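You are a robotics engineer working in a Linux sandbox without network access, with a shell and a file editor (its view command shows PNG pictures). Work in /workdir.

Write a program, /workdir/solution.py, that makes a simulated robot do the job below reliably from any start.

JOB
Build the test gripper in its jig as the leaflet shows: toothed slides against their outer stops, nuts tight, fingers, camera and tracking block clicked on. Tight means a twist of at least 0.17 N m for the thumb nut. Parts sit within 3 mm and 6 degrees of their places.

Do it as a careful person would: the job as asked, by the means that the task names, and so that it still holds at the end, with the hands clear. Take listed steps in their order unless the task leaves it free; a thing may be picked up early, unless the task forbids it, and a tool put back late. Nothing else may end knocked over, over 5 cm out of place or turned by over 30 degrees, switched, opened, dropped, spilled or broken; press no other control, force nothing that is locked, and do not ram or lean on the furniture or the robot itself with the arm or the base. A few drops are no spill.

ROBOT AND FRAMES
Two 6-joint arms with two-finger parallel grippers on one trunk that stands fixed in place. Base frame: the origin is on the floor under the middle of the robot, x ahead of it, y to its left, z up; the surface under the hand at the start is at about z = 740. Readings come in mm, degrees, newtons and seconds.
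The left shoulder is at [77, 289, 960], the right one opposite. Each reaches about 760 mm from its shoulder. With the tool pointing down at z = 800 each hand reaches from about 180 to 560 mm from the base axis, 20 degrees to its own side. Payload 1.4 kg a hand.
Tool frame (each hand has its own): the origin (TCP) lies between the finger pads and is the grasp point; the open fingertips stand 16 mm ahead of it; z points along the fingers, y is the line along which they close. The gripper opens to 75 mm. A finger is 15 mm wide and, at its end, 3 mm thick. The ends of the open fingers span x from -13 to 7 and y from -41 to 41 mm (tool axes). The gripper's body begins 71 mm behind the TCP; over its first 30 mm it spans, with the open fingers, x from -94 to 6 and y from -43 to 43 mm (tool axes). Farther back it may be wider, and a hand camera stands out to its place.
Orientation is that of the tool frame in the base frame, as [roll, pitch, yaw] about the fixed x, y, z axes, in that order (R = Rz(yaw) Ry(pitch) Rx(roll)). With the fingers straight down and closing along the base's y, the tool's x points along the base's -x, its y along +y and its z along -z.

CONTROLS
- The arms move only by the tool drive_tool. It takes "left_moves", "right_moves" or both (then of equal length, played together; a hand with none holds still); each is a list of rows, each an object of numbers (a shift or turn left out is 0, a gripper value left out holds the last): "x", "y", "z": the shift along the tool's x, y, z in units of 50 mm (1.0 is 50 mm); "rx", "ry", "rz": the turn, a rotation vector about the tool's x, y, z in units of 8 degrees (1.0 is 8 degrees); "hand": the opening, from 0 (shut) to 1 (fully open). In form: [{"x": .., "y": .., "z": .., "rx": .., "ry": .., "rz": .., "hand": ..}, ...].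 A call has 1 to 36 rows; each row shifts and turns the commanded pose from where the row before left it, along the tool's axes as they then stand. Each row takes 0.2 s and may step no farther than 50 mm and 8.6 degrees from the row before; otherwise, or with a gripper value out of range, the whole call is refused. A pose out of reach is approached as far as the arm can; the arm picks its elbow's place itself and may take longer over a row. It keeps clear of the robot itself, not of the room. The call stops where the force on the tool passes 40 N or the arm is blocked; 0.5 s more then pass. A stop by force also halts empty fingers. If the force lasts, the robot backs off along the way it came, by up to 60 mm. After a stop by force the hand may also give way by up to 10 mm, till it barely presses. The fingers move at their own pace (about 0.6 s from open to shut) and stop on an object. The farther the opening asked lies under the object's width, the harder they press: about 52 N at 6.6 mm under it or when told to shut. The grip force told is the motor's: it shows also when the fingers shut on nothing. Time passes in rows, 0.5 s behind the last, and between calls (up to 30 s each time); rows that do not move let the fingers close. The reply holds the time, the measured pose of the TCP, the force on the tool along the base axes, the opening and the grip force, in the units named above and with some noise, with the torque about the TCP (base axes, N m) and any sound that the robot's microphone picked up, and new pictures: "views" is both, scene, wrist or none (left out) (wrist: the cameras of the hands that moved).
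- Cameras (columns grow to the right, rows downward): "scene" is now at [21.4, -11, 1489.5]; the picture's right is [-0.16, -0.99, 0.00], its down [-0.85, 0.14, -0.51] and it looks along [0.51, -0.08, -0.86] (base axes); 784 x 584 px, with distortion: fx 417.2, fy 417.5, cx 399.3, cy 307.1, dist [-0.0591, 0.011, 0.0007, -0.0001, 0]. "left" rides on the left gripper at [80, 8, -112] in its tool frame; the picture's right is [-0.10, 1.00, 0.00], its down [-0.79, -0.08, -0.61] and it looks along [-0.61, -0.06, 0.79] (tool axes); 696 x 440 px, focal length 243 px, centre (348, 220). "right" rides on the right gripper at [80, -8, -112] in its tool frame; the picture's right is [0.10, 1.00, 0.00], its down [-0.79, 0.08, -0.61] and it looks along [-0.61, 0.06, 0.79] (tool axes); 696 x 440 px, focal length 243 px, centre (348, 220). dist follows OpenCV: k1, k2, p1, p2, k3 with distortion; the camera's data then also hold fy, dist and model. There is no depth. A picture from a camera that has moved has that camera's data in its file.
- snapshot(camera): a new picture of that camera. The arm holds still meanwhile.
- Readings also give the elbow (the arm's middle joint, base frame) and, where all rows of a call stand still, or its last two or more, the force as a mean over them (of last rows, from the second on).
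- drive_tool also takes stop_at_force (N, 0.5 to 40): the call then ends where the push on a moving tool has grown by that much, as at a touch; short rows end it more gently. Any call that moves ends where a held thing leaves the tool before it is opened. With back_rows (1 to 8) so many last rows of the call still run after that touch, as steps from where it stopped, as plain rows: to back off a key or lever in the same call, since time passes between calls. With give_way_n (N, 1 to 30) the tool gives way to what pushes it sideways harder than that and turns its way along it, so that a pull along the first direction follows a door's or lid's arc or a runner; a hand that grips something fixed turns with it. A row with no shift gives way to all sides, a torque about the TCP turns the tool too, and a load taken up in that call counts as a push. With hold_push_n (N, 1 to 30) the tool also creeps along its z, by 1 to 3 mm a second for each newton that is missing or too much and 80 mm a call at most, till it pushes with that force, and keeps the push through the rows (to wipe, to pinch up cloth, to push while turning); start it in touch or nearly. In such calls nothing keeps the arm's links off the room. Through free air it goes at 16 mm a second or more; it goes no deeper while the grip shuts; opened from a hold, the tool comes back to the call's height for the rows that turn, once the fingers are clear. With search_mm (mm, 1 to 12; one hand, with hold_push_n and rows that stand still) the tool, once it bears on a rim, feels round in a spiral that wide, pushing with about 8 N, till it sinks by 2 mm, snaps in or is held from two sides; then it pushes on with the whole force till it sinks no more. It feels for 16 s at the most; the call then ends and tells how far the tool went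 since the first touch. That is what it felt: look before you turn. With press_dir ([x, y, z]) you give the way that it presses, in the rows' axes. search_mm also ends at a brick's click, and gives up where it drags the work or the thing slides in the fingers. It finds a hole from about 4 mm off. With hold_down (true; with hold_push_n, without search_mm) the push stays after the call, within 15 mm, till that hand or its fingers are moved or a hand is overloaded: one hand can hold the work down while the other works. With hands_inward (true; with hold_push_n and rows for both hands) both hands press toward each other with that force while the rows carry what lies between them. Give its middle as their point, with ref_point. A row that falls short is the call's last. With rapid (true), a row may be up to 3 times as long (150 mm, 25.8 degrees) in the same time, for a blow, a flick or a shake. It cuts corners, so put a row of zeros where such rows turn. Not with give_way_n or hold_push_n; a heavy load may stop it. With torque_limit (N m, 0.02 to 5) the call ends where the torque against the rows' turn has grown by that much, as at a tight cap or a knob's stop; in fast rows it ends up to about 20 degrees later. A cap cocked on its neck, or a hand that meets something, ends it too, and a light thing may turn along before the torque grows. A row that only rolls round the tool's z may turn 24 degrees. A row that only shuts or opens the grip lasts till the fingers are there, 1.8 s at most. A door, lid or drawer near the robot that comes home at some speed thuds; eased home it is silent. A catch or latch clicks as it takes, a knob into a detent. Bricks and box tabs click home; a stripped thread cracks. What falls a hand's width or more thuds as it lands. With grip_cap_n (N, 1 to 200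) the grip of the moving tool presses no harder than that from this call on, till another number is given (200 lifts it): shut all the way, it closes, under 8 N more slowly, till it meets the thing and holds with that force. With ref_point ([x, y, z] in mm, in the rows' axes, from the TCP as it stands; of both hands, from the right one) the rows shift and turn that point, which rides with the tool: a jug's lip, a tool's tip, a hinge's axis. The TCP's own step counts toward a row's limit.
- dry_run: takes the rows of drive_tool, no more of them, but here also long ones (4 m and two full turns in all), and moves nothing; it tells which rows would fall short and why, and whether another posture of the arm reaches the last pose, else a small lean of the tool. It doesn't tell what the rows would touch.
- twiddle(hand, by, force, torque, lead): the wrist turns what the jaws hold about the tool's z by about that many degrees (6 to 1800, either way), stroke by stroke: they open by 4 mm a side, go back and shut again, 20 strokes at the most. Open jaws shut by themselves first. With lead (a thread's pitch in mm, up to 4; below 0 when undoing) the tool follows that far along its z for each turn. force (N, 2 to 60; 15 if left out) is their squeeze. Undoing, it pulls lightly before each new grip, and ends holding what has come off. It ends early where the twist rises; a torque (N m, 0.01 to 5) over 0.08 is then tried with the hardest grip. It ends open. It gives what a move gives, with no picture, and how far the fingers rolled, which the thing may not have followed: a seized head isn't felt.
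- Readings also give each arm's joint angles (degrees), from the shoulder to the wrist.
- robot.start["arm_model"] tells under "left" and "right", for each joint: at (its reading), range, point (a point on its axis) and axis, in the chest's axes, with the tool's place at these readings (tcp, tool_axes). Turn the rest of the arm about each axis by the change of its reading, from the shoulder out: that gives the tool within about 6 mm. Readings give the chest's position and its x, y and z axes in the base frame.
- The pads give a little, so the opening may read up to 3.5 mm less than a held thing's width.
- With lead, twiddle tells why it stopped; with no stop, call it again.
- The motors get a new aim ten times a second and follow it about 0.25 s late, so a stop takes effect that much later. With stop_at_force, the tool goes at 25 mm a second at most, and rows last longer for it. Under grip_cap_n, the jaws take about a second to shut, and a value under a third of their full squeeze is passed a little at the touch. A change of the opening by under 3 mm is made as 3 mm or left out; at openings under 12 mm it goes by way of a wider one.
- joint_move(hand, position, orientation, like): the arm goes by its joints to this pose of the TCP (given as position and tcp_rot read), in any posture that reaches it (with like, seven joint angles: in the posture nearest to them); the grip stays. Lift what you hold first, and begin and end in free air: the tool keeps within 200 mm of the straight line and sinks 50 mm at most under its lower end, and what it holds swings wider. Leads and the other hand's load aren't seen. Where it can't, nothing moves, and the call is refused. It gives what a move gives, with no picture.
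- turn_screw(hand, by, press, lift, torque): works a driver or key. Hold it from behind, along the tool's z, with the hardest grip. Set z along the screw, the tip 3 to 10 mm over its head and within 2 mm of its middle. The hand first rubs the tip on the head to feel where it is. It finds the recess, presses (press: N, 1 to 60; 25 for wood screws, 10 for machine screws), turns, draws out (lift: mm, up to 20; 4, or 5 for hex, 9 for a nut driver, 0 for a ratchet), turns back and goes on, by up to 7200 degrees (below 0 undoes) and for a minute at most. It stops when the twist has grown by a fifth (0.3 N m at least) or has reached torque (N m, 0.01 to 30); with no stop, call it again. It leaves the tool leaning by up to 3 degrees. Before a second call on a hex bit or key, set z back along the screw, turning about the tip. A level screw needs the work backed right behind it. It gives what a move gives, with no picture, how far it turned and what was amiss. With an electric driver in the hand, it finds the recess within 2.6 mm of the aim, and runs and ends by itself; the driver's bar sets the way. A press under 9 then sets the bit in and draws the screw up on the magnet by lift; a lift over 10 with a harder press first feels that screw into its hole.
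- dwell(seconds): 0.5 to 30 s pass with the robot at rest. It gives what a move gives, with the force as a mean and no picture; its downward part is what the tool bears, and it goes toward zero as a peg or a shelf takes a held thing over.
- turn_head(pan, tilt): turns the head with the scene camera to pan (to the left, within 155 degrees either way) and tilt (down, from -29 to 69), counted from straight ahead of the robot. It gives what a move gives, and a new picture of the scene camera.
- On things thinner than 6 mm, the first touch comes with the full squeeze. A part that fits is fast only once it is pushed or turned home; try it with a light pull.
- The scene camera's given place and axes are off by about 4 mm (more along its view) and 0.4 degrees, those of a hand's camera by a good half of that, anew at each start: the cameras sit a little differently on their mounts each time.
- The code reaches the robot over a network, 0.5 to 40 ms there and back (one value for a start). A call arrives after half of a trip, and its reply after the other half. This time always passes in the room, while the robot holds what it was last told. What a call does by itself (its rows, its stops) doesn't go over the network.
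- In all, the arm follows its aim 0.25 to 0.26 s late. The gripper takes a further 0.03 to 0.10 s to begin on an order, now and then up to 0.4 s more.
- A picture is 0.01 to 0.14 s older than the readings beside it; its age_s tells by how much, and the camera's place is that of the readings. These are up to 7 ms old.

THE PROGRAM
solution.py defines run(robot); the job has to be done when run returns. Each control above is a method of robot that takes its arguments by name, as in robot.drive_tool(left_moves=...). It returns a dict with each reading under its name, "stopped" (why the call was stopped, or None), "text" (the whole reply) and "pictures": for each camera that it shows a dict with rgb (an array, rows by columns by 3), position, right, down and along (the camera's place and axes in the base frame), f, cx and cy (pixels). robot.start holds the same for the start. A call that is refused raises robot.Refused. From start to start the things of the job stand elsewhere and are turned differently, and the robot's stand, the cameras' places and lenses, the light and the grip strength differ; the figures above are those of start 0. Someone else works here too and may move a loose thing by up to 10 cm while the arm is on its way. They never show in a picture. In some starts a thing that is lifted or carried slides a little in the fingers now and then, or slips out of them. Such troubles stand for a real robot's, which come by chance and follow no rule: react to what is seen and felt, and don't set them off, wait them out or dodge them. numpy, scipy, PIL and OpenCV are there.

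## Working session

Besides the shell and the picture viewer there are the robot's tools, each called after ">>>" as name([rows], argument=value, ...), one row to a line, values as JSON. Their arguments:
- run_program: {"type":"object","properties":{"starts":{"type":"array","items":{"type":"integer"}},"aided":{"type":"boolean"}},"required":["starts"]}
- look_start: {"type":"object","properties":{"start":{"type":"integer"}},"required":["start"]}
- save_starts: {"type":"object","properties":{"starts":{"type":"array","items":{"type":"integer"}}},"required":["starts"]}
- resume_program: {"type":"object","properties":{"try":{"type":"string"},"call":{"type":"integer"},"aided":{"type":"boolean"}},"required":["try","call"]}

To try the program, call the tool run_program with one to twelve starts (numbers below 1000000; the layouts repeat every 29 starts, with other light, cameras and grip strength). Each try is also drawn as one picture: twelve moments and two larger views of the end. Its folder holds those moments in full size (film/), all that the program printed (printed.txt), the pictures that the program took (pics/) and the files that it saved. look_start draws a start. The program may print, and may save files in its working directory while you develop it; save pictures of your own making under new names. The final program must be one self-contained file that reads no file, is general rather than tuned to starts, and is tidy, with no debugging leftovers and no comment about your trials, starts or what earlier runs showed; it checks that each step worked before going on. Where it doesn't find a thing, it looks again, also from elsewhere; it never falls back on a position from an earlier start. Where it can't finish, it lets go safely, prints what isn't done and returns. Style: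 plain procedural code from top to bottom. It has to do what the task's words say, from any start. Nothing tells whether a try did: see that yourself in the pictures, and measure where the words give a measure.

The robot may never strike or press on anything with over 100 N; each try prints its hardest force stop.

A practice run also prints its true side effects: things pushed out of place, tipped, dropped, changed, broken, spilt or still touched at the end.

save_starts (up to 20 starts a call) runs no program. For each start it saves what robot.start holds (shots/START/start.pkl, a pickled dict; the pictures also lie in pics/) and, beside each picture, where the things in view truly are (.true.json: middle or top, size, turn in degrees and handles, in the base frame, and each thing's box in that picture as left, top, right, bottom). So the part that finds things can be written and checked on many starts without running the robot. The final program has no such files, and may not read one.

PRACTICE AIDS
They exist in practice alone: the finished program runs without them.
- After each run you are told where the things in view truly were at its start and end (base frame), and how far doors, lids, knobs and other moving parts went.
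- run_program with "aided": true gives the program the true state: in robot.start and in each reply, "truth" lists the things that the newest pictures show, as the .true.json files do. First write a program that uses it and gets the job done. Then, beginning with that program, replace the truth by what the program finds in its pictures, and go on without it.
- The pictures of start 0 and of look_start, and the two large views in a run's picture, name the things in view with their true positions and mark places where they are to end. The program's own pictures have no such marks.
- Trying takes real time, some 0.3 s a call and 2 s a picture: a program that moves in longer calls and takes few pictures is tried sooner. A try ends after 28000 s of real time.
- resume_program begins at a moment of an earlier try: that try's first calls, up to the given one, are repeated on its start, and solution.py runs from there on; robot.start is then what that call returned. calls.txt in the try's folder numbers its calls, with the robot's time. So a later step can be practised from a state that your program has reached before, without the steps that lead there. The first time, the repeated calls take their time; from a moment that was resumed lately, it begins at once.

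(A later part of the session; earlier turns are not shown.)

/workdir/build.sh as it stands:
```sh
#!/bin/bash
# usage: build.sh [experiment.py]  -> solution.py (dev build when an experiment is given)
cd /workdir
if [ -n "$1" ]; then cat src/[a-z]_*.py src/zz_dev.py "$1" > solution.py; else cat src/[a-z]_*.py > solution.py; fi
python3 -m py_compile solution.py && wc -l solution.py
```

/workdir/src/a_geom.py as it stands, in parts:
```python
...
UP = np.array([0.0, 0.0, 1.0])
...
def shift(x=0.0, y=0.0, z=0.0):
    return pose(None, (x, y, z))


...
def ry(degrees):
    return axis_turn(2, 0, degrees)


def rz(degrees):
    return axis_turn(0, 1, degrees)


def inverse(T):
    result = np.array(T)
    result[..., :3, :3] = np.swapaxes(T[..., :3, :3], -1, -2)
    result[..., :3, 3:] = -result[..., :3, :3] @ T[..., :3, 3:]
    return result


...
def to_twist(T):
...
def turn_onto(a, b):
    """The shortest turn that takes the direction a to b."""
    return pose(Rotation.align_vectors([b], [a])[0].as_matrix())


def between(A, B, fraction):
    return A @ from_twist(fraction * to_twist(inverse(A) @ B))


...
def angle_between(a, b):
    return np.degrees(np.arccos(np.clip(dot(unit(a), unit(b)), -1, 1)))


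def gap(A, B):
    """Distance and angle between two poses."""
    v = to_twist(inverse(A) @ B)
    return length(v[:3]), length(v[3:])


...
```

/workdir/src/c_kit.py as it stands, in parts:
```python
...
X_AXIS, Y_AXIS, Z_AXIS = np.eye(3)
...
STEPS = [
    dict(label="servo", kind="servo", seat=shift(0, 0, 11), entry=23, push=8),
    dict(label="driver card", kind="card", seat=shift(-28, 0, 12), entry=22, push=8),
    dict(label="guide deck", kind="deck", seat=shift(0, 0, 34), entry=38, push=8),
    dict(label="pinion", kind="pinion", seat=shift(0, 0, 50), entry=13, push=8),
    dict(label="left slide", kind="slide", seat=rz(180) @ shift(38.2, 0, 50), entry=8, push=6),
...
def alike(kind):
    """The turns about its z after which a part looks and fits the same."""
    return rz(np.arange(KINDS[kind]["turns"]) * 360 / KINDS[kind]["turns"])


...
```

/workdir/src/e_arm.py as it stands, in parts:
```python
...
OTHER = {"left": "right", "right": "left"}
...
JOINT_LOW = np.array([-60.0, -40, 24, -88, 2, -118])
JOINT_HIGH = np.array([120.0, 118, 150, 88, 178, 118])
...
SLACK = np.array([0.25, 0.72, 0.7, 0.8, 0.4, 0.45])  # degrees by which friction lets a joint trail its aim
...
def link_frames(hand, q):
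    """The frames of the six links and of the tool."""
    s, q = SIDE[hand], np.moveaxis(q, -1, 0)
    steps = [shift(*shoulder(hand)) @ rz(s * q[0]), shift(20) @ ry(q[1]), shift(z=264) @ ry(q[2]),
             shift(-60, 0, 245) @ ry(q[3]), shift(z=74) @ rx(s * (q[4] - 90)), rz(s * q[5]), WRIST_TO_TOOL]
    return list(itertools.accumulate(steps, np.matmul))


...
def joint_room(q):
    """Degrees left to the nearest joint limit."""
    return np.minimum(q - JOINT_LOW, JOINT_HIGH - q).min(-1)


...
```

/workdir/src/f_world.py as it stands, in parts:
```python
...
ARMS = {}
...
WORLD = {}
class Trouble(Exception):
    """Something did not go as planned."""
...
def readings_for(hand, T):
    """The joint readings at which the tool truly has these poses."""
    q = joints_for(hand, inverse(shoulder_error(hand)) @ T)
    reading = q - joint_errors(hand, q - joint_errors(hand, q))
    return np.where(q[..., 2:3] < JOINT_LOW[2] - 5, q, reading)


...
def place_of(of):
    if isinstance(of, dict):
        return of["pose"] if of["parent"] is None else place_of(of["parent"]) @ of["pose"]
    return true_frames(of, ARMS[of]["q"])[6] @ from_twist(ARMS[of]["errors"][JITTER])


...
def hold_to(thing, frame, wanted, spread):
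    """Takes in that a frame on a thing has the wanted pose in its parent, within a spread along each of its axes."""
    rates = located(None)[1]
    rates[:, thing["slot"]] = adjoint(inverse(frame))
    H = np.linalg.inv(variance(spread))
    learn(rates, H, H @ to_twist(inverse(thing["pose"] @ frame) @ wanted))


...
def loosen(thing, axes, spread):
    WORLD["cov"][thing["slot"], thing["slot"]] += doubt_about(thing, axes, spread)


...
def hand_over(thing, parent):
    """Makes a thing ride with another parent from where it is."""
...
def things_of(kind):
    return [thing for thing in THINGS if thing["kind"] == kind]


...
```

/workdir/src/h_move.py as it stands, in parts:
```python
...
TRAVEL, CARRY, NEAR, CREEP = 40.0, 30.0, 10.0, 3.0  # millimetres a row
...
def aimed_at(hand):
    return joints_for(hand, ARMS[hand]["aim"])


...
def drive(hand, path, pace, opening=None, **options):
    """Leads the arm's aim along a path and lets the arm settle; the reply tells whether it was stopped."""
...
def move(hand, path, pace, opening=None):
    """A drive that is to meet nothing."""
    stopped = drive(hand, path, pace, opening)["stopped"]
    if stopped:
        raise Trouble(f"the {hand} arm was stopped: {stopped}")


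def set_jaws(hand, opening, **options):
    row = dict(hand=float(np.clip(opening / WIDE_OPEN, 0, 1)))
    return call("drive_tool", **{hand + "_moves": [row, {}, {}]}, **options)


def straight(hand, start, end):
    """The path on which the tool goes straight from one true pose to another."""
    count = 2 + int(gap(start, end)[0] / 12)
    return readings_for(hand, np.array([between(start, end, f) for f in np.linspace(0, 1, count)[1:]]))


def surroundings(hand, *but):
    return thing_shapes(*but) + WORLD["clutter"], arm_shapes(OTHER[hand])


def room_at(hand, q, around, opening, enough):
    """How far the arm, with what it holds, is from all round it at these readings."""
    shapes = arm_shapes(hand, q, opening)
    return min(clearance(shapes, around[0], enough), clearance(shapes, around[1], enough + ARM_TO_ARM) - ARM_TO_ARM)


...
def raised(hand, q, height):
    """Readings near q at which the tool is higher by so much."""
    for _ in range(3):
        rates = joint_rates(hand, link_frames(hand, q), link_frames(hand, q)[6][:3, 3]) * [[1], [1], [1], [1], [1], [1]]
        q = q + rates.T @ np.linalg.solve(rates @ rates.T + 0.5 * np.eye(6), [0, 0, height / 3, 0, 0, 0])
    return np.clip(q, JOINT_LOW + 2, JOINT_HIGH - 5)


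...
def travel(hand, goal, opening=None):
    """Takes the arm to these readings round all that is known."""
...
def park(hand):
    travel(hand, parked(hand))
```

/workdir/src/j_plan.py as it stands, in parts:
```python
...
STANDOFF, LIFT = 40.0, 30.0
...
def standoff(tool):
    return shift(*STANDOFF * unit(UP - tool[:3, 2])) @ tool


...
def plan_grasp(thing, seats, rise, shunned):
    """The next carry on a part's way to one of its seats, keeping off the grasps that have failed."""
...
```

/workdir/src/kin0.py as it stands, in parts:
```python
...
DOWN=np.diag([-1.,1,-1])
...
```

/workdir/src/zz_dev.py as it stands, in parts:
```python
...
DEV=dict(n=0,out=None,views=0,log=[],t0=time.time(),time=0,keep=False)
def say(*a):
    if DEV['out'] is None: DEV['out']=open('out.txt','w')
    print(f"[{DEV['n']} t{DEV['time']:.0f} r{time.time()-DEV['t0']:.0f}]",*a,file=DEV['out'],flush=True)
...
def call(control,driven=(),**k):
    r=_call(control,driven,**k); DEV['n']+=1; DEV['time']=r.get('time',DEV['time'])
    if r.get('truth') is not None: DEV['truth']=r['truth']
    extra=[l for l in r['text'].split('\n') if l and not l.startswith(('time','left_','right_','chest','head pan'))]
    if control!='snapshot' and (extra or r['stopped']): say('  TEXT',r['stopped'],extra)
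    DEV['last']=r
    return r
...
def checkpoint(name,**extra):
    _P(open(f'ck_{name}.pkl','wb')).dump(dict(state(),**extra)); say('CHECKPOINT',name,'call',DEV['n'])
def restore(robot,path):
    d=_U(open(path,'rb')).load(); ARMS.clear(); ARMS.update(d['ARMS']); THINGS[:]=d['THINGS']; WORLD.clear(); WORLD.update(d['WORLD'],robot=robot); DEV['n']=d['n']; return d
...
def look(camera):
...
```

```bash
cd /workdir; cat src/d_edges.py src/g_find.py; cat w/load.py w/viz.py
```

```text
# ---------------------------------------------------------------------------
# Fitting shapes to the edges in a picture; poses here are in the camera's frame
# ---------------------------------------------------------------------------

OUTLINE_DOUBT = 0.25  # pixels by which blur may swell or shrink an outline


def make_view(picture):
    """A picture without lens distortion, with its camera's data."""
    rgb = np.ascontiguousarray(picture["rgb"])
    f, centre = float(picture["f"]), np.array([picture["cx"], picture["cy"]], float)
    if "dist" in picture:
        lens = np.array([[f, 0, centre[0]], [0, picture.get("fy", f), centre[1]], [0, 0, 1]])
        ideal = np.array([[f, 0, centre[0]], [0, f, centre[1]], [0, 0, 1]])
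        maps = cv2.initUndistortRectifyMap(lens, np.array(picture["dist"], float), None, ideal,
                                           rgb.shape[1::-1], cv2.CV_32FC1)
        rgb = cv2.remap(rgb, maps[0], maps[1], cv2.INTER_CUBIC, borderMode=cv2.BORDER_REPLICATE)
    axes = Rotation.from_matrix(np.c_[picture["right"], picture["down"], picture["along"]]).as_matrix()
    return dict(rgb=rgb, smooth=cv2.GaussianBlur(rgb.astype(np.float32), (0, 0), 0.6), f=f, centre=centre - 0.5,
                told=pose(axes, picture["position"]), fields={})


def project(view, points):
    return points[..., :2] / np.maximum(points[..., 2:], 1e-3) * view["f"] + view["centre"]


def in_picture(view, pixels, border=3):
    height, width = view["rgb"].shape[:2]
    return ((pixels >= border) & (pixels <= np.array([width, height]) - 1 - border)).all(-1)


def sample(image, pixels):
    flat = pixels.reshape(len(pixels), -1, 2).astype(np.float32)
    values = cv2.remap(image, flat, None, cv2.INTER_LINEAR, borderMode=cv2.BORDER_REPLICATE)
    return values.reshape(pixels.shape[:-1] + image.shape[2:])


def silhouette(view, shapes, size=None):
    """The mask of a list of (shape, pose)."""
    mask = np.zeros(size or view["rgb"].shape[:2], np.uint8)
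    for points in (apply(T, hull) for body, T in shapes for hull in body["hulls"]):
        ahead, behind = points[points[:, 2] > 10], points[points[:, 2] <= 10]
        if len(ahead) and len(behind):
            reach = behind - ahead[:, None]
            cuts = ahead[:, None] + reach * (10 - ahead[:, None, 2:]) / reach[..., 2:]
            ahead = np.vstack([ahead, cuts.reshape(-1, 3)])
        if len(ahead):
            cv2.fillConvexPoly(mask, cv2.convexHull((16 * project(view, ahead)).astype(np.int32)), 1, shift=4)
    return mask


def hidden(points, blockers, grow):
    """Which points lie behind one of the blockers, a list of (shape, pose)."""
    result = np.zeros(len(points), bool)
    rays = unit(points)
    for body, T in blockers:
        aside = cross(rays, apply(T, body["centre"]))
        near = np.flatnonzero((dot(aside, aside) < (body["reach"] + 3) ** 2) & ~result)
        if len(near):
            back = inverse(T)
            normals, offsets = body["planes"][..., :3], body["planes"][..., 3:] + grow
            rate = normals @ (back[:3, :3] @ points[near].T) + 1e-12
            t = (offsets - normals @ back[:3, 3:]) / rate
            enter, leave = np.where(rate < 0, t, 0).max(1), np.where(rate > 0, t, 1).min(1)
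            result[near] = (np.maximum(enter, 0) < np.minimum(leave, 1)).any(0)
    return result


def visible_edges(view, body, T, blockers):
    """The edges that the camera sees: rows of point, tangent, outward normal (body frame) and an outline flag."""
    e = body["edges"]
    axis, tangent, first, second, radius, kind = e[:, 0:3], e[:, 3:6], e[:, 6:9], e[:, 9:12], e[:, 12:13], e[:, 13]
    middle = unit(first + second)
    sight = unit(inverse(T)[:3, 3] - axis - radius * middle)
    a, b = dot(first, sight), dot(second, sight)
    outline = (a > 0) != (b > 0)
    across = unit(cross(tangent, sight))
    across *= np.where(dot(across, middle) < 0, -1, 1)[:, None]
    points = axis + radius * np.where(outline[:, None], across, middle)
    seen = apply(T, points)
    keep = (outline | (np.minimum(a, b) > 0.12) & (kind != SMOOTH)) & (np.abs(dot(tangent, sight)) < 0.97)
    index = np.flatnonzero(keep & (seen[:, 2] > 15) & in_picture(view, project(view, seen)))
    lifted_off = apply(T, points[index] + 0.3 * sight[index] + 0.3 * middle[index])
    index = index[~hidden(lifted_off, [(body, T)], -0.45) & ~hidden(lifted_off, blockers, 0.0)]
    return np.c_[points, tangent, across, outline][index]


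def edge_lines(view, T, edges):
    """Pixels of edge points, the edges' outward normals in the picture, and how these pixels move with a twist."""
    seen = apply(T, edges[:, :3])
    pixels = project(view, seen)
    along = unit(project(view, apply(T, edges[:, :3] + 0.1 * edges[:, 3:6])) - pixels)
    normals = np.c_[along[:, 1], -along[:, 0]]
    side = dot(normals, project(view, apply(T, edges[:, :3] + 0.1 * edges[:, 6:9])) - pixels)
    normals *= np.where(side < 0, -1, 1)[:, None]
    pull = (np.c_[normals, -dot(normals, seen[:, :2]) / seen[:, 2]] * (view["f"] / seen[:, 2:])) @ T[:3, :3]
    return pixels, normals, np.c_[pull, np.radians(cross(edges[:, :3], pull))]


def find_edges(view, pixels, normals, span):
    """Offsets along the normals to the likeliest edges within span pixels, and how distinct these are (0 to 1)."""
    steps = np.arange(-np.ceil(span) - 1, np.ceil(span) + 1.1, 0.5)
    along = np.c_[-normals[:, 1], normals[:, 0]]
    line = pixels[:, None] + steps[None, :, None] * normals[:, None]
    profile = sum(sample(view["smooth"], line + k * along[:, None]) for k in (-1.2, 0, 1.2)) / 3
    slope = np.linalg.norm(profile[:, 2:] - profile[:, :-2], axis=2)
    level = profile.mean((1, 2))[:, None]
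    left, mid, right = slope[:, :-2], slope[:, 1:-1], slope[:, 2:]
    distinct = mid ** 2 / (mid ** 2 + (5 + 0.06 * level) ** 2)
    merit = np.where((mid >= left) & (mid > right), distinct * mid ** 0.35 * np.exp(-(steps[2:-2] / span) ** 2), 0)
    rows, best = np.arange(len(pixels)), merit.argmax(1)
    left, mid, right = left[rows, best], mid[rows, best], right[rows, best]
    fine = 0.25 * (left - right) / np.minimum(left - 2 * mid + right, -1e-6)
    return steps[2:-2][best] + np.clip(fine, -0.3, 0.3), np.where(merit[rows, best] > 0, distinct[rows, best], 0)


def edge_evidence(view, T, edges, span):
    """What the picture says about a twist of the body: information matrix, gradient and the share of edges met."""
    pixels, normals, rates = edge_lines(view, T, edges)
    offsets, distinct = find_edges(view, pixels, normals, span)
    weight = distinct * (0.5 + 0.5 * edges[:, 9]) / (1 + (offsets / (0.4 * span)) ** 2) ** 2
    met = np.average(distinct * np.exp(-(offsets / 1.1) ** 2), weights=0.5 + 0.5 * edges[:, 9])
    weight *= min(1.0, 0.25 * EDGE_STEP * view["f"] / length(T[:3, 3])) / (0.35 + 0.25 * span) ** 2
    rates = np.c_[rates, edges[:, 9]]
    H, g = rates.T @ (rates * weight[:, None]), rates.T @ (weight * offsets)
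    swelling = H[:6, 6] / (H[6, 6] + 1 / OUTLINE_DOUBT ** 2)
    return H[:6, :6] - np.outer(swelling, H[6, :6]), g[:6] - swelling * g[6], met


def edge_field(view, blur):
    """Per pixel: edge strength times the cosine and sine of twice the edge normal's angle."""
    if blur not in view["fields"]:
        image = cv2.GaussianBlur(view["rgb"].astype(np.float32), (0, 0), max(0.8, 0.4 * blur))
        gx, gy = (cv2.Sobel(image, cv2.CV_32F, *d, scale=0.125 * max(1.0, 0.5 * blur)) for d in ((1, 0), (0, 1)))
        xx, yy, xy = dot(gx, gx), dot(gy, gy), dot(gx, gy)
        scale = xx + yy + (4 + 0.08 * image.mean(2)) ** 2
        view["fields"][blur] = cv2.GaussianBlur(np.dstack([(xx - yy) / scale, 2 * xy / scale]), (0, 0), 0.6 * blur)
    return view["fields"][blur]


def likely_twists(view, T, edges, cov):
    """Twists within their covariance at which the edges roughly fit the picture, found from coarse to fine."""
    edges = edges[thinned(len(edges), 120)]
    _, n, rates = edge_lines(view, T, edges)
    doubled = np.c_[n[:, 0] ** 2 - n[:, 1] ** 2, 2 * n[:, 0] * n[:, 1]]
    root = np.linalg.cholesky(cov)
    _, sizes, ways = np.linalg.svd(rates @ root / np.sqrt(len(edges)), full_matrices=False)
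    chance, best, spread = np.random.default_rng(0), np.zeros((1, 6)), np.full(6, 1.5)
    for blur, finer in ((6, 3), (3, 1.5), (1.5, 0)):
        if sizes[0] > 0.9 and (finer == 0 or np.prod(1 + 4 * sizes / finer) > 1500):
            draws = np.repeat(best, 1800 // len(best), 0)
            draws = np.vstack([best, draws + chance.normal(size=draws.shape) * spread * (sizes > 0.3 * blur)])
            pixels = project(view, apply(T @ from_twists(draws @ ways @ root.T), edges[:, :3]))
            scores = (dot(sample(edge_field(view, blur), pixels), doubled) * in_picture(view, pixels, 0)).mean(1)
            scores -= 0.003 * dot(draws, draws)
            kept = []
            for _ in range(6 if finer else 3):
                kept.append(scores.argmax())
                scores[np.linalg.norm((draws - draws[kept[-1]]) * sizes, axis=1) < 1.2 * blur] = -np.inf
            best, spread = draws[np.unique(kept)], np.minimum(1.0, 0.5 * blur / np.maximum(sizes, 1e-6))
    return best @ ways @ root.T


def fit_edges(view, body, T, cov, blockers):
    """The twist, within its covariance, that best lays a body's edges on the picture's; None if too few show."""
    edges = visible_edges(view, body, T, blockers)
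    if len(edges) < 10:
        return None
    cov = cov + 1e-6 * np.eye(6)
    prior = np.linalg.inv(cov)

    def settle(twist, edges, spans):
        for span in spans:
            H, g, met = edge_evidence(view, T @ from_twist(twist), edges, span)
            g = g + H @ twist
            twist = np.linalg.solve(H + prior, g)
        surprise = twist @ prior @ twist
        return dict(twist=twist, H=H, g=g, met=met, surprise=surprise, length=(1 + edges[:, 9]).sum(),
                    merit=met - 0.004 * surprise)

    some = edges[thinned(len(edges), 200)]
    rough = max((settle(twist, some, (4, 3, 2.5, 2, 2)) for twist in likely_twists(view, T, edges, cov)),
                key=lambda fit: fit["merit"])
    edges = visible_edges(view, body, T @ from_twist(rough["twist"]), blockers)
    return settle(rough["twist"], edges, (2, 2, 1.5, 1.5)) if len(edges) >= 10 else None


# ---------------------------------------------------------------------------
# Finding things: what differs from the table's colour is matched against the parts' shapes
# ---------------------------------------------------------------------------

LYING = [3, 3, 0.3, 0.4, 0.4, 7]  # how well a thing is placed by its outline alone, and what the table leaves open
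PROPPED = [3, 3, 4, 7, 7, 7]


def on_level(view, pixels, z):
    """Where the sight lines through pixels meet a level."""
    camera = camera_located(view)[0]
    flat = (np.asarray(pixels, float) - view["centre"]) / view["f"]
    rays = np.concatenate([flat, np.ones(flat.shape[:-1] + (1,))], -1) @ camera[:3, :3].T
    return camera[:3, 3] + rays * (z - camera[2, 3]) / np.minimum(rays[..., 2:], -0.05)


def mask_of(view, shapes, grow=0):
    mask = silhouette(view, seen_from(camera_located(view)[0], shapes))
    kernel = cv2.getStructuringElement(cv2.MORPH_ELLIPSE, (2 * abs(grow) + 1,) * 2)
    return (cv2.dilate if grow > 0 else cv2.erode)(mask, kernel) > 0


def colours(view):
    """Each pixel's colour as against the table round it; HIDDEN where an arm may be."""
    if "colours" not in view:
        logs = np.log(cv2.GaussianBlur(view["rgb"].astype(np.float32), (0, 0), 0.9) + 4)
        tints = np.dstack([logs[..., 0] - logs[..., 1], logs[..., 2] - logs[..., 1], logs.mean(2)])
        arms = [pair for hand in HANDS for pair in arm_shapes(hand)[bool(held_by(hand)):]
                if hand != view["camera"] or pair[0] is not CAMERA_CASE]
        covered = mask_of(view, arms, 3)
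        view["table"] = mask_of(view, [(thing["shape"], thing["pose"]) for thing in things_of("table")], -3)
        bare = view["table"] & ~covered & ~mask_of(view, fixed_shapes())
        tints -= np.median(tints[bare] if bare.sum() > 500 else tints[~covered], axis=0)
        bare = (bare & (np.hypot(tints[..., 0], tints[..., 1]) < 0.06) & (tints[..., 2] > -0.9)).astype(np.float32)
        tints -= cv2.blur(tints * bare[..., None], (81, 81)) / (cv2.blur(bare, (81, 81))[..., None] + 0.02)
        red, blue, light = np.moveaxis(tints, 2, 0)
        grey = (blue > 0.075) | (light < -1.0) | (light > 0.25)
        if view["camera"] == "scene":
            grey |= np.abs(light - cv2.medianBlur(np.ascontiguousarray(light), 5)) > 0.08
        view["colours"] = np.select([covered, red > np.where(blue < -0.2, 0.36, 0.2), (red < -0.2) & (blue > 0.3),
                                     red < -0.28, blue < -0.2, grey],
                                    [HIDDEN, ORANGE, BLUE, GREEN, YELLOW, GREY], PLAIN).astype(np.uint8)
    return view["colours"]


def fixed_shapes():
    return [(thing["shape"], place_of(thing)) for thing in THINGS if thing["kind"] in ("jig", "housing", "leaflet")]


def having(labels, wanted):
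    return np.isin(np.arange(HIDDEN + 1), wanted)[labels]


def unexplained(view):
    """The colours of a picture, with all that known things account for marked as HIDDEN."""
    labels = colours(view).copy()
    for thing in THINGS:
        if thing["kind"] != "table":
            own = having(labels, [GREY] + KINDS[thing["kind"]]["colours"]) | (thing["kind"] == "leaflet")
            labels[own & mask_of(view, [(thing["shape"], place_of(thing))], 3)] = HIDDEN
    return labels


def strays(view):
    """The patches on the table that no known thing accounts for, largest first."""
    labels = unexplained(view)
    odd = (labels != PLAIN) & (labels != HIDDEN) & view["table"]
    odd = cv2.morphologyEx(odd.astype(np.uint8), cv2.MORPH_OPEN, np.ones((3, 3), np.uint8))
    count, parts, _, middles = cv2.connectedComponentsWithStats(cv2.dilate(odd, np.ones((3, 3), np.uint8)))
    eye, patches = camera_located(view)[0], []
    for i in range(1, count):
        pixels = np.argwhere((parts == i) & (odd > 0))
        place = on_level(view, middles[i], TABLE + 10)
        depth = (place - eye[:3, 3]) @ eye[:3, 2]
        area = len(pixels) * (depth / view["f"]) ** 2 * depth / length(place - eye[:3, 3])
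        if area > 110:
            shares = np.bincount(labels[tuple(pixels.T)], minlength=HIDDEN) / len(pixels)
            patches.append(dict(place=place, area=area, pixels=pixels[:, ::-1], colours=np.flatnonzero(shares > 0.2)))
    return sorted(patches, key=lambda patch: -patch["area"])


def colour_fill(view, kind, T):
    """The share of a thing's unhidden outline that has its colours, and the share that is unhidden."""
    body = KINDS[kind]["shape"]
    seen = inverse(camera_located(view)[0]) @ T
    pixels = np.argwhere(silhouette(view, [(body, seen)]))
    if len(pixels) < 8:
        return 0.0, 0.0
    pixels = pixels[thinned(len(pixels), 300)]
    rays = unit(np.c_[(pixels[:, ::-1] - view["centre"]) / view["f"], np.ones(len(pixels))])
    labels = colours(view)[tuple(pixels.T)]
    front = rays * (length(apply(seen, body["centre"])) - 0.3 * body["reach"])
    shown = (labels != HIDDEN) & ~hidden(front, blockers(view, (body, T)), 0.0)
    inside = in_picture(view, project(view, apply(seen, body["hull"]))).mean()
    return having(labels[shown], KINDS[kind]["colours"]).sum() / max(shown.sum(), 1), shown.mean() * inside


def tone_error(view, kind, T):
    """How badly the light and dark spots of a part fit the picture, from 0 to 1; the pose is in the camera's frame."""
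    marks = KINDS[kind].get("tones", np.zeros((0, 7)))
    points, normals = apply(T, marks[:, :3]), marks[:, 3:6] @ T[:3, :3].T
    shown = (dot(normals, unit(points)) < -0.3) & in_picture(view, project(view, points))
    shown &= ~hidden(points + 0.7 * normals, blockers(view) + [(KINDS[kind]["shape"], T)], -0.2)
    tone, normals = marks[shown, 6], normals[shown]
    if not tone.any():
        return 0.1
    light = sample(view["smooth"], project(view, points[shown])).mean(-1)
    weights = np.exp(6 * normals @ normals.T) * tone
    return np.abs(np.clip((light * weights.sum(1) / (weights @ light) - 0.45) / 0.4, 0, 1) - tone).mean()


def outline_matches(view, labels, kind, place, turns, span):
    """Slides a kind's outline over the picture within span of a place, at each turn: a list of (score, pose)."""
    body, back = KINDS[kind]["shape"], inverse(camera_located(view)[0])
    seen = apply(back, place)
    per_mm = view["f"] / seen[2] * length(seen) / seen[2]
    zoom = min(1.0, 28 / (body["reach"] * per_mm))
    half, slack = int(1.15 * body["reach"] * per_mm * zoom) + 3, int(span * per_mm * zoom) + 1
    worth = having(labels, KINDS[kind]["colours"]) - np.float32(0.8) * (labels == PLAIN)
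    pixel = project(view, seen)
    window = cv2.warpAffine(cv2.blur(worth, (round(1 / zoom),) * 2), np.c_[zoom * np.eye(2), half + slack - zoom * pixel],
                            (2 * (half + slack) + 1,) * 2)
    matches = []
    for turn in turns:
        T = shift(*place[:2] - apply(turn, body["centre"])[:2], TABLE) @ turn
        middle = apply(T, body["centre"])
        small = dict(f=view["f"] * zoom, centre=half + zoom * (view["centre"] - project(view, apply(back, middle))))
        outline = silhouette(small, [(body, back @ T)], (2 * half + 1,) * 2).astype(np.float32)
        _, score, _, at = cv2.minMaxLoc(cv2.matchTemplate(window, outline, cv2.TM_CCORR))
        matches.append((score / zoom ** 2, T, middle, pixel + (np.array(at) - slack) / zoom))
    scores, poses, middles, pixels = (np.array(column) for column in zip(*matches))
    poses[:, :3, 3] += on_level(view, pixels, middles[:, 2:]) - middles
    return [(scores[i], poses[i]) for i in np.argsort(-scores)]


def fit_guess(view, kind, T, spread):
    """Fits a part that is not yet known to a picture, from a guess of its pose; None if it does not show."""
    guess = dict(shape=KINDS[kind]["shape"], pose=T, parent=None)
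    fit = fit_located(view, guess["shape"], (T, located(None)[1]), doubt_about(guess, np.eye(4), spread))
    if fit:
        fit.update(kind=kind, place=camera_located(view)[0] @ fit["pose"])
    return fit


def overlap(view, labels, patch, kind, T):
    """How well a part's outline and a patch cover each other, from 0 to 1."""
    outline = mask_of(view, [(KINDS[kind]["shape"], T)])
    own = having(labels, KINDS[kind]["colours"])
    left_out = (own & ~outline)[patch["pixels"][:, 1], patch["pixels"][:, 0]].sum()
    return (own & outline).sum() / max(1, ((own | (labels == PLAIN)) & outline).sum() + left_out)


def guesses_for(view, labels, patch):
    """The kinds and poses whose outlines fit a patch about equally well."""
    guesses = []
    for kind, data in KINDS.items():
        if "grips" in data and set(data["colours"]) & set(patch["colours"]):
            for rest in resting_poses(kind):
                turns = rz(np.arange(0, 360 / data["turns"] if abs(rest[2, 2]) > 0.99 else 360, 10.0)) @ rest
                found = outline_matches(view, labels, kind, patch["place"], turns, 8 + 0.3 * np.sqrt(patch["area"]))
                for _ in range(4):
                    guesses += [(score, kind, T) for score, T in found[:1]]
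                    found = [(score, T) for score, T in found if gap(T, guesses[-1][2])[1] > 25]
    best = max([score for score, _, _ in guesses], default=0)
    return [(kind, T) for score, kind, T in guesses if score > 0.8 * best > 0]


def recognise(view, patch):
    """Adds the part that best explains a patch to the known things; None if no part does."""
    labels, fits = unexplained(view), []
    for kind, T in guesses_for(view, labels, patch):
        beside = clearance([(KINDS[kind]["shape"], T)], thing_shapes(*things_of("table")), 5) < 3
        spread = PROPPED if beside else LYING
        fit = fit_guess(view, kind, T, spread)
        if fit:
            fit.update(spread=spread, overlap=overlap(view, labels, patch, kind, fit["place"]))
            fit["merit"] += fit["overlap"] - 1.5 * tone_error(view, kind, fit["pose"]) + 0.03 * (T[2, 2] > 0.99)
            fits.append(fit)
    longest = max([fit["length"] for fit in fits], default=0)
    best = max(fits, key=lambda fit: fit["merit"] - (fit["met"] - 0.3) * (1 - fit["length"] / longest) / 2, default=None)
    if best and best["overlap"] > 0.6 and best["met"] > 0.5 and best["merit"] > 1.1:
        thing = add_thing(best["kind"], best["place"], np.multiply(best["spread"], [3, 3, 1, 1, 1, 2]))
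        if best["spread"] is LYING:
            lay_flat(thing)
        return thing
    return None


def lay_flat(thing):
    """Sets a part's pose level on the table, in the way of lying that it is nearest to."""
    T, body = thing["pose"], thing["shape"]
    ups = np.array([rest[2] for rest in resting_poses(thing["kind"])])[:, :3] @ alike(thing["kind"])[:, :3, :3]
    up = max(ups.reshape(-1, 3) @ T[:3, :3].T, key=lambda up: up[2])
    T = about(apply(T, body["centre"]), turn_onto(up, UP)) @ T
    thing["pose"] = shift(z=TABLE - apply(T, body["hull"])[:, 2].min()) @ T


def find_fixture(view, kind, span):
    """Adds a thing that stands roughly square to the robot, where its outline and edges fit best."""
    labels, turns = unexplained(view), rz(np.arange(-120, -59, 4.0))
    matches = [outline_matches(view, labels, kind, patch["place"], turns, span)[0]
               for patch in strays(view) if patch["area"] > 2000]
    if not matches:
        raise Trouble(f"the {kind} was not found")
    place = apply(max(matches, key=lambda match: match[0])[1], KINDS[kind]["shape"]["centre"])
    return add_thing(kind, outline_matches(view, labels, kind, place, turns, 20)[0][1], [8, 8, 0.05, 0.05, 0.05, 4])


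import sys,pickle,time,glob
for _f in sorted(glob.glob('/workdir/src/[a-z]_*.py'))+['/workdir/w/viz.py']: exec(compile(open(_f).read(),_f,'exec'),globals())
np.set_printoptions(suppress=True,precision=2,linewidth=170)
def draw(view,items,target,half,px=400,gain=1.6,dots=True):
    """items: (body,T in camera,blockers); target in camera frame"""
    c=np.array(target,float); D=length(c); d=c/D
    up=view['told'][2,:3]; r=unit(np.cross(d,up)); dn=np.cross(d,r); w,h=(px,px) if np.isscalar(px) else px
    f=w/2*D/half; Kv=np.array([[f,0,w/2],[0,f,h/2],[0,0,1]]); K=np.array([[view['f'],0,view['centre'][0]],[0,view['f'],view['centre'][1]],[0,0,1]])
    Hm=K@np.c_[r,dn,d]@np.linalg.inv(Kv)
    im=cv2.warpPerspective(view['rgb'],Hm,(w,h),flags=cv2.INTER_CUBIC|cv2.WARP_INVERSE_MAP)
    im=(255*np.clip(im/255*gain,0,1)**.8).astype('uint8')
    for body,T,bl in (items if dots else []):
        e=visible_edges(view,body,T,bl)
        q=apply(T,e[:,:3])@np.c_[r,dn,d]; q=q[:,:2]/np.maximum(q[:,2:],1)*f+[w/2,h/2]
        for (x,y),k in zip(q,e[:,9]):
            if abs(x)<5000 and abs(y)<5000: cv2.circle(im,(int(x*16),int(y*16)),14,(255,0,0) if k else (0,255,0),-1,cv2.LINE_AA,4)
    return im
def overlay(view,items,s=2,gain=1.4):
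    im=cv2.resize(view['rgb'],None,fx=s,fy=s,interpolation=cv2.INTER_CUBIC)
    im=(255*np.clip(im/255*gain,0,1)**.8).astype('uint8')
    for body,T,bl in items:
        e=visible_edges(view,body,T,bl)
        q=(project(view,apply(T,e[:,:3]))+.5)*s-.5
        for (x,y),k in zip(q,e[:,9]): cv2.circle(im,(int(x*16),int(y*16)),12,(255,0,0) if k else (0,255,0),-1,cv2.LINE_AA,4)
    return im
def all_items(view):
    S=blockers(view)
    return [(b,T,[p for j,p in enumerate(S) if j!=i]) for i,(b,T) in enumerate(S)]
def grid(ims,n,name='a',labels=None):
    ims=[i.copy() for i in ims]
    if labels is not None:
        for i,l in zip(ims,labels): cv2.putText(i,str(l),(4,16),0,.5,(255,0,255),2)
    while len(ims)%n: ims.append(ims[0]*0)
    cv2.imwrite('/workdir/w/'+name+'.png',np.vstack([np.hstack(ims[i:i+n]) for i in range(0,len(ims),n)])[:,:,::-1])
class Fake:
    def __init__(s,start): s.start=start
```

View /workdir/start0/pics/000_scene.png

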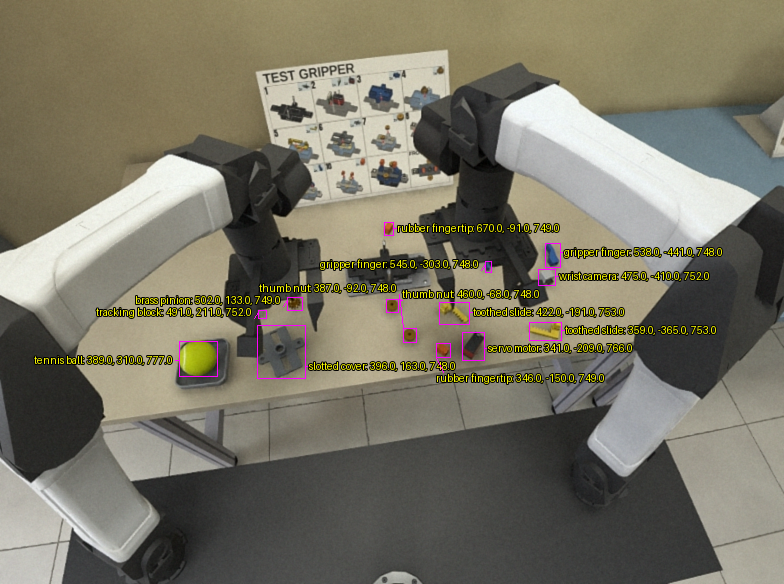

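```bash
cd /workdir; mkdir -p old; mv src/e[1-5].py src/kin0.py src/x0.py src/x1.py old/; sed -i 's/ \* \[\[1\], \[1\], \[1\], \[1\], \[1\], \[1\]\]//' src/h_move.py
python3 - <<'E'
import re
s=open('/workdir/src/zz_dev.py').read()
s=s.replace("""if l and not l.startswith(('time','left_','right_','chest','head pan'))]""","""if l and not l.startswith(('time','left_','right_','chest','head pan')) and 'joints allow a turn' not in l]""")
open('/workdir/src/zz_dev.py','w').write(s)
E
cat > x/2.py <<'E'
def run(robot):
    restore(robot,'/workdir/runs/011_start1/ck_stock.pkl')
    try:
        h='left'
        T=shift(490,30,860)@rz(-30)@DOWN@ry(-35)
        for a in (-35,35):
            T=shift(490,30,860)@rz(-30)@DOWN@ry(a); q=readings_for(h,T); say(a,q,joint_room(q))
            if joint_room(q)>5: break
        travel(h,q)
        down=readings_for(h,shift(z=-10)@T)-q; say('down',down)
        s=np.where(np.abs(down)>0.2,np.sign(down),1)
        def err():
            r=ARMS[h]['q']; d=link_frames(h,r)[6][:3,3]-link_frames(h,goal)[6][:3,3]
            return f"dq {r-goal} dp {d} F {ARMS[h]['force']}"
        rng=np.random.default_rng(0)
        for pace in (10,4):
          for k in range(5):
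            goal=q+rng.normal(size=6)*0.3
            back=goal-2*down-s*np.where(np.abs(down)>0.2,0,2.0)
            drive(h,[back,goal],pace); say('approach',pace,err())
        for amp,n in ((1.5,8),(2.5,8),(2.0,14)):
          for k in range(4):
            goal=q+rng.normal(size=6)*0.5
            path=[goal+SLACK*amp*(1-i/n)*(-1)**i for i in range(n)]+[goal]
            drive(h,path,40); say('dither',amp,n,err())
        for amp,n in ((2.0,8),):
          for k in range(4):
            goal=q+rng.normal(size=6)*0.5
            path=[goal+SLACK*amp*(1-i/n)*(-1)**i for i in range(n) for _ in range(2)]+[goal]
            drive(h,path,40); say('slow dither',amp,n,err())
    except Exception: say(traceback.format_exc())
E
./build.sh x/2.py
```

```text
1855 solution.py
```

>>> resume_program(try="011_start1", call=61)

```text
start 1: the program ran to its end; ended at 243 s after 27 calls; force stops 0; side effects: none; picture: runs/012_start1/film.png
truly, at the start (base frame, mm): servo motor middle [469.0, 337.0, 766.0], turned 31.0 degrees; driver card middle [565.0, -164.0, 762.0], turned -90.0 degrees; guide deck middle [630.0, 305.0, 752.0], turned -179.0 degrees; brass pinion middle [438.0, 280.0, 749.0], turned -162.0 degrees; toothed slide middle [308.0, -115.0, 753.0], turned 87.0 degrees; toothed slide middle [389.0, -154.0, 753.0], turned -72.0 degrees; slotted cover middle [636.0, 80.0, 748.0], turned 60.0 degrees; rubber fingertip middle [327.0, -257.0, 749.0], turned 153.0 degrees; rubber fingertip middle [436.0, -248.0, 749.0], turned 61.0 degrees; thumb nut middle [325.0, 151.0, 748.0], turned 24.0 degrees; gripper finger middle [656.0, -189.0, 748.0], turned -105.0 degrees; thumb nut middle [297.0, -32.0, 748.0], turned 36.0 degrees;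 gripper finger middle [603.0, -277.0, 751.0], turned 89.0 degrees; wrist camera middle [495.0, -158.0, 752.0], turned 62.0 degrees; tracking block middle [439.0, 457.0, 752.0], turned -127.0 degrees; gripper housing middle [495.0, 30.0, 779.0], turned -90.0 degrees
truly, at the end (base frame, mm): servo motor middle [469.0, 337.0, 766.0], turned 31.0 degrees; driver card middle [565.0, -164.0, 762.0], turned -90.0 degrees; guide deck middle [630.0, 305.0, 752.0], turned -179.0 degrees; brass pinion middle [438.0, 280.0, 749.0], turned -162.0 degrees; toothed slide middle [308.0, -115.0, 753.0], turned 87.0 degrees; toothed slide middle [389.0, -154.0, 753.0], turned -72.0 degrees; slotted cover middle [636.0, 80.0, 748.0], turned 60.0 degrees; rubber fingertip middle [327.0, -257.0, 749.0], turned 153.0 degrees; rubber fingertip middle [436.0, -248.0, 749.0], turned 61.0 degrees; thumb nut middle [325.0, 151.0, 748.0], turned 24.0 degrees; gripper finger middle [656.0, -189.0, 748.0], turned -105.0 degrees; thumb nut middle [297.0, -32.0, 748.0], turned 36.0 degrees; gripper finger middle [603.0, -277.0, 751.0], turned 89.0 degrees; wrist camera middle [495.0, -158.0, 752.0], turned 62.0 degrees; tracking block middle [439.0, 457.0, 752.0], turned -127.0 degrees; gripper housing middle [495.0, 30.0, 779.0], turned -90.0 degrees
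```

```bash
cd /workdir; cat runs/012_start1/out.txt
```

```text
[61 t0 r35] -35 [31.55 33.95 92.41 16.28 88.67  6.6 ] 57.593253849174616
[62 t155 r36] down [ 0.    0.88  1.02 -1.9   0.    0.  ]
[63 t157 r37] approach 10 dq [-0.28 -0.45 -0.21  0.27 -0.41 -0.4 ] dp [1.57 0.93 4.67] F [-0.1  0.2  0.4]
[64 t159 r37] approach 10 dq [-0.23 -0.47 -0.07  0.04 -0.25 -0.28] dp [1.65 0.78 4.44] F [0.4 0.  0.7]
[65 t161 r38] approach 10 dq [-0.18 -0.22 -0.39  0.37 -0.29 -0.21] dp [1.4  0.25 3.57] F [-0.6 -0.6  1.2]
[66 t162 r38] approach 10 dq [-0.18 -0.25 -0.41  0.29 -0.07 -0.3 ] dp [2.2  0.56 4.03] F [ 3.3 -0.8 -0.5]
[67 t164 r39] approach 10 dq [-0.25 -0.09 -0.44  0.27 -0.41 -0.2 ] dp [1.92 0.24 2.97] F [-1.   0.1  0.4]
[68 t168 r39] approach 4 dq [-0.21  0.05 -0.64  0.62 -0.37 -0.12] dp [1.35 0.26 2.22] F [0.3 0.3 0.7]
[69 t171 r40] approach 4 dq [-0.41 -0.2  -0.39  0.33 -0.76 -0.42] dp [1.88 0.88 3.48] F [1.2 0.8 0.1]
[70 t175 r41] approach 4 dq [-0.22 -0.27 -0.33  0.36 -0.42 -0.21] dp [1.21 0.29 3.64] F [ 0.1 -1.1  0.3]
[71 t178 r42] approach 4 dq [-0.22 -0.18 -0.54  0.47 -0.38 -0.36] dp [1.84 0.21 3.84] F [0.5 0.3 1.3]
[72 t182 r43] approach 4 dq [-0.26  0.02 -0.9   0.81 -0.52 -0.37] dp [ 2.06 -0.01  3.68] F [-0.3 -0.3  0.5]
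[73 t184 r44] dither 1.5 8 dq [-0.09  0.24 -0.22  0.01  0.02 -0.05] dp [ 1.15  0.34 -0.71] F [-0.1 -0.2  0.4]
[74 t187 r44] dither 1.5 8 dq [ 0.04  0.28 -0.27  0.1  -0.05 -0.01] dp [ 0.28 -0.74 -0.97] F [-1.2  1.1  0.7]
[75 t190 r45] dither 1.5 8 dq [-0.08  0.14 -0.2   0.14 -0.14 -0.05] dp [ 0.47  0.08 -0.21] F [ 0.8 -0.3 -0.7]
[76 t192 r46] dither 1.5 8 dq [-0.08  0.13 -0.37  0.42 -0.05  0.  ] dp [0.48 0.38 0.27] F [0.2 0.9 0. ]
[77 t196 r46] dither 2.5 8 dq [-0.08  0.2   0.02  0.22  0.    0.02] dp [-0.75  1.26 -2.24] F [0.2 0.4 0.9]
[78 t199 r47] dither 2.5 8 dq [-0.08  0.27 -0.15  0.04 -0.11 -0.03] dp [ 0.38  0.28 -1.54] F [ 0.1  0.4 -0.1]
[79 t202 r48] dither 2.5 8 dq [-0.12  0.35  0.03 -0.28 -0.38 -0.04] dp [ 0.27 -0.17 -2.57] F [-3.6  1.6 -0.2]
[80 t206 r49] dither 2.5 8 dq [-0.01  0.19 -0.16  0.14  0.07  0.19] dp [ 0.16  0.09 -0.88] F [0.4 0.  0.6]
[81 t210 r50] dither 2.0 14 dq [-0.16  0.18 -0.59  0.75 -0.23 -0.15] dp [0.51 0.75 0.53] F [ 1.3 -0.3  0. ]
[82 t215 r51] dither 2.0 14 dq [-0.08  0.13 -0.14  0.03 -0.11 -0.15] dp [ 0.61  0.18 -0.36] F [-1.6  0.6 -1.2]
[83 t220 r52] dither 2.0 14 dq [-0.09  0.13 -0.04  0.23 -0.16 -0.34] dp [-0.49  0.96 -1.39] F [ 0.7 -0.8 -0.3]
[84 t224 r53] dither 2.0 14 dq [-0.18  0.52 -0.42  0.41 -0.02  0.02] dp [ 0.71  1.34 -2.76] F [-2.6  1.6  0.2]
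[85 t229 r54] slow dither 2.0 8 dq [-0.06  0.22 -0.47  0.24 -0.06 -0.15] dp [ 1.32 -0.32  0.47] F [ 0.6 -0.9  1.1]
[86 t234 r55] slow dither 2.0 8 dq [-0.04  0.23 -0.04  0.12 -0.21  0.05] dp [-0.74  0.06 -1.89] F [-0.2  0.2 -0.6]
[87 t238 r56] slow dither 2.0 8 dq [-0.07  0.12 -0.04  0.31 -0.03 -0.15] dp [-0.65  1.17 -1.48] F [0.1 0.1 0.2]
[88 t243 r57] slow dither 2.0 8 dq [-0.12  0.24 -0.29  0.38 -0.06  0.01] dp [ 0.26  0.86 -1.03] F [ 0.8 -0.3 -0.6]
```

```bash
cd /workdir
python3 -c "
import json,glob
f=sorted(glob.glob('shots/1/**/*.true.json',recursive=True)); print(f); d=json.load(open(f[0])); print(json.dumps(d)[:1800])"; cat runs/011_start1/calls.txt | tail -5
```

```text
['shots/1/pics/000_left.true.json', 'shots/1/pics/000_right.true.json', 'shots/1/pics/000_scene.true.json']
{"time_s": 0.0, "things": [{"name": "servo motor", "centre": [469.0, 337.0, 766.0], "size": [40.0, 22.0, 53.0], "yaw": 31.0, "tilt": 0, "foot_top_z": [740.0, 793.0], "box": [392, 171, 414, 206]}, {"name": "driver card", "centre": [565.0, -164.0, 762.0], "size": [8.0, 40.0, 35.0], "yaw": -90.0, "tilt": 3, "foot_top_z": [745.0, 780.0], "box": [135, 274, 157, 297]}, {"name": "guide deck", "centre": [630.0, 305.0, 752.0], "size": [100.0, 96.0, 25.0], "yaw": -179.0, "tilt": 0, "foot_top_z": [740.0, 765.0], "box": [369, 235, 420, 283]}, {"name": "brass pinion", "centre": [438.0, 280.0, 749.0], "size": [28.0, 28.0, 19.0], "yaw": -162.0, "tilt": 0, "foot_top_z": [740.0, 759.0], "box": [358, 164, 377, 183]}, {"name": "toothed slide", "centre": [308.0, -115.0, 753.0], "size": [58.0, 28.0, 26.0], "yaw": 87.0, "tilt": 0, "foot_top_z": [740.0, 766.0], "box": [40, 130, 91, 159]}, {"name": "toothed slide", "centre": [389.0, -154.0, 753.0], "size": [58.0, 28.0, 26.0], "yaw": -72.0, "tilt": 0, "foot_top_z":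 [740.0, 766.0], "box": [61, 185, 95, 222]}, {"name": "slotted cover", "centre": [636.0, 80.0, 748.0], "size": [100.0, 96.0, 16.0], "yaw": 60.0, "tilt": 0, "foot_top_z": [740.0, 756.0], "box": [292, 262, 312, 290]}, {"name": "rubber fingertip", "centre": [327.0, -257.0, 749.0], "size": [14.0, 22.0, 19.0], "yaw": 153.0, "tilt": 0, "foot_top_z": [740.0, 759.0]}, {"name": "rubber fingertip", "centre": [436.0, -248.0, 749.0], "size": [14.0, 22.0, 19.0], "yaw": 61.0, "tilt": 0, "foot_top_z": [740.0, 759.0], "box": [41, 228, 64, 246]}, {"name": "thumb nut", "centre": [325.0, 151.0, 748.0], "size": [25.0, 25.0, 16.0], "yaw": 24.0, "tilt": 0, "foot_top_z": [740.0, 756.0], "box": [245, 105, 267, 128]}, {"name": "gripper finger", "centre": [656.0, -189.0, 748.0], "size": [22.0, 16.0, 54.0], "ya
57 139.3 s drive_tool
58 139.3 s snapshot
59 145.9 s drive_tool
60 145.9 s snapshot
61 150.2 s drive_tool
```

```bash
cd /workdir; cat > src/k_work.py <<'E'
# ---------------------------------------------------------------------------
# Taking hold of a part and bringing it to a place
# ---------------------------------------------------------------------------


def run_up(hand, near, goal, opening=None):
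    """A joint offset from which every joint comes to near the way it goes on, so that friction holds it back alike."""
    q, around = readings_for(hand, near), surroundings(hand)
    back = readings_for(hand, between(near, goal, -1 / gap(near, goal)[0])) - q
    for distance in (15, 25, 35):
        offset = np.where(back > 0, 1, -1) * np.maximum(distance * np.abs(back), 2 * SLACK + 0.3)
        offset = np.clip(q + offset, JOINT_LOW + 1, JOINT_HIGH - 1) - q
        if room_at(hand, q + offset, around, opening, 10.0) > 5:
            break
    return offset


def line_up(hand, near, goal, opening=None):
    """Goes to near on the way to a goal. Returns the run-up and how far the joints trail their aim after it."""
    offset, q = run_up(hand, near, goal, opening), readings_for(hand, near)
    travel(hand, q + offset, opening)
    move(hand, [q], NEAR)
    return offset, ARMS[hand]["q"] - aimed_at(hand)


def close_in(hand, near, goal, offset, lag, pace):
    """Repeats the run-up and goes on to the goal, allowing for the lag."""
    q = readings_for(hand, near)
    move(hand, np.vstack([q + offset, q, straight(hand, near, goal)]) - lag, pace)


def pick(thing, plan):
    """Takes a part as planned and lifts it."""
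    hand, kind = plan["hand"], thing["kind"]
    park(OTHER[hand])
    before = place_of(thing)
    goal = before @ plan["tool"]
    offset, lag = line_up(hand, standoff(goal), goal, plan["opening"])
    look(hand)
    if not thing["seen"] or gap(before, place_of(thing))[0] > 6:
        raise Trouble(f"the {kind} is not where it was")
    goal = place_of(thing) @ plan["tool"]
    close_in(hand, standoff(goal), goal, offset, lag, NEAR)
    look(hand)
    say('  at grasp: miss',to_twist(inverse(place_of(thing) @ plan["tool"]) @ place_of(hand)),'F',ARMS[hand]['force'])
    set_jaws(hand, 0)
    say('  width',ARMS[hand]["opening"],plan["width"],DEV['last'][hand+'_grasp_force'],'F',ARMS[hand]['force'])
    if not -5 < ARMS[hand]["opening"] - plan["width"] < 2.5:
        raise Trouble(f"the jaws did not close on the {kind} as planned")
    hand_over(thing, hand)
    loosen(thing, place_of(hand), [0.7, 3, 0.7, 4, 2, 4])
    grip = thing["pose"] @ plan["grip"]
    pinched = turn_onto(grip[:3, 1], Y_AXIS) @ grip
    pinched[:3, 3] = grip[:3, 3] * [1, 0, 1]
    hold_to(thing, plan["grip"], pinched, [50, 0.3, 50, 1.5, 50, 1.5])
    here = place_of(hand)
    move(hand, straight(hand, here, shift(z=LIFT) @ here), NEAR)
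    say('  in hand before',to_twist(plan["tool"] @ thing["pose"]))
    look(hand)
    say('  in hand',thing['seen'],to_twist(plan["tool"] @ thing["pose"]),np.sqrt(np.diag(WORLD['cov'])[thing['slot']]))


E
cat > x/3.py <<'E'
def run(robot):
    restore(robot,'/workdir/runs/011_start1/ck_stock.pkl')
    try:
        step=STEPS[0]; thing=things_of(step['kind'])[0]
        seats=list(place_of(WORLD['housing'])@step['seat']@alike(step['kind']))
        t0=time.time(); plan=plan_grasp(thing,seats,step['entry']+25,[]); say('plan',time.time()-t0,plan)
        pick(thing,plan)
        checkpoint('held',plan=plan)
    except Exception: say(traceback.format_exc())
E
cat > w/tp.py <<'E'
exec(open('/workdir/w/load.py').read())
exec(open('/workdir/src/zz_dev.py').read().replace("open('out.txt','w')","sys.stdout"))
restore(None,'/workdir/runs/011_start1/ck_stock.pkl')
H=WORLD['housing']; used=[]
for step in STEPS:
    thing=[t for t in things_of(step['kind']) if t['parent'] is None][0]
    seats=list(place_of(H)@step['seat']@alike(step['kind']))
    t0=time.time()
    try:
        p=plan_grasp(thing,seats,step['entry']+15,[])
        T=p['to']@p['tool']
        print(step['label'],round(time.time()-t0,1),p['hand'],'chain',p['chain'],'cost',round(float(p['cost']),1),'w',p['width'],p['opening'],p['release'],'grip',p['grip'][:3,3],'lean',angle_between((place_of(thing)@p['tool'])[:3,2],-UP).round(),angle_between(T[:3,2],-UP).round(),readings_for(p['hand'],T).round())
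    except Trouble as e: print(step['label'],round(time.time()-t0,1),e)
    thing.update(parent=H,pose=step['seat'])
E
python3 w/tp.py
```

```text
servo 3.7 no way was found to grasp the servo
driver card 1.0 right chain 2 cost 1.6 w 8 26 26 grip [ 0.  0. 31.] lean 19.0 20.0 [ 46.  45.  90.  30.  73. -40.]
guide deck 0.1 left chain 1 cost 2.5 w 54 72 72 grip [-28.   0.  15.] lean 20.0 20.0 [ 26.  52.  71.  45.  70. -57.]
pinion 0.4 left chain 1 cost 6.0 w 14 32 32 grip [ 0.   0.  14.5] lean 0.0 0.0 [ 36.  59.  55.  65.  87. -94.]
left slide 0.4 right chain 2 cost 4.0 w 9.9 27.9 27.9 grip [ 0.   0.  20.5] lean 0.0 0.0 [ 54.  55.  71.  53.  87. -94.]
right slide 0.0 right chain 1 cost 42.3 w 9.9 27.9 27.9 grip [ 0.   0.  20.5] lean 40.0 40.0 [ 18.  51.  86.  28.  50. 115.]
cover 1.0 no way was found to grasp the cover
far thumb nut 0.5 left chain 1 cost 4.0 w 25 43 37 grip [ 0.   0.  11.5] lean 20.0 20.0 [ 30.  61.  47.  55. 102.  49.]
near thumb nut 0.3 left chain 1 cost 1.5 w 25 43 43 grip [ 0.   0.  11.5] lean 0.0 0.0 [ 39.  50.  70.  58.  87. -91.]
tracking block 1.6 left chain 2 cost 4.7 w 24.0 42.0 42.0 grip [ 0.  0. 13.] lean 30.0 30.0 [ 42.  34. 118.  -4.  79. -10.]
wrist camera 0.6 right chain 2 cost 1.0 w 24 42 42 grip [ 0.   0.  12.5] lean 0.0 0.0 [ 38.  46.  93.  41.  87. 100.]
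left finger 0.6 no way was found to grasp the finger
right finger 0.5 no way was found to grasp the finger
left fingertip 0.1 right chain 1 cost 11.6 w 14 32 32 grip [ 0.  0. 10.] lean 30.0 30.0 [ 42.  57.  49.  51. 107.  41.]
right fingertip 0.0 right chain 1 cost 12.1 w 14 32 32 grip [ 0.  0. 10.] lean 20.0 20.0 [35. 55. 51. 57. 99. 36.]
```

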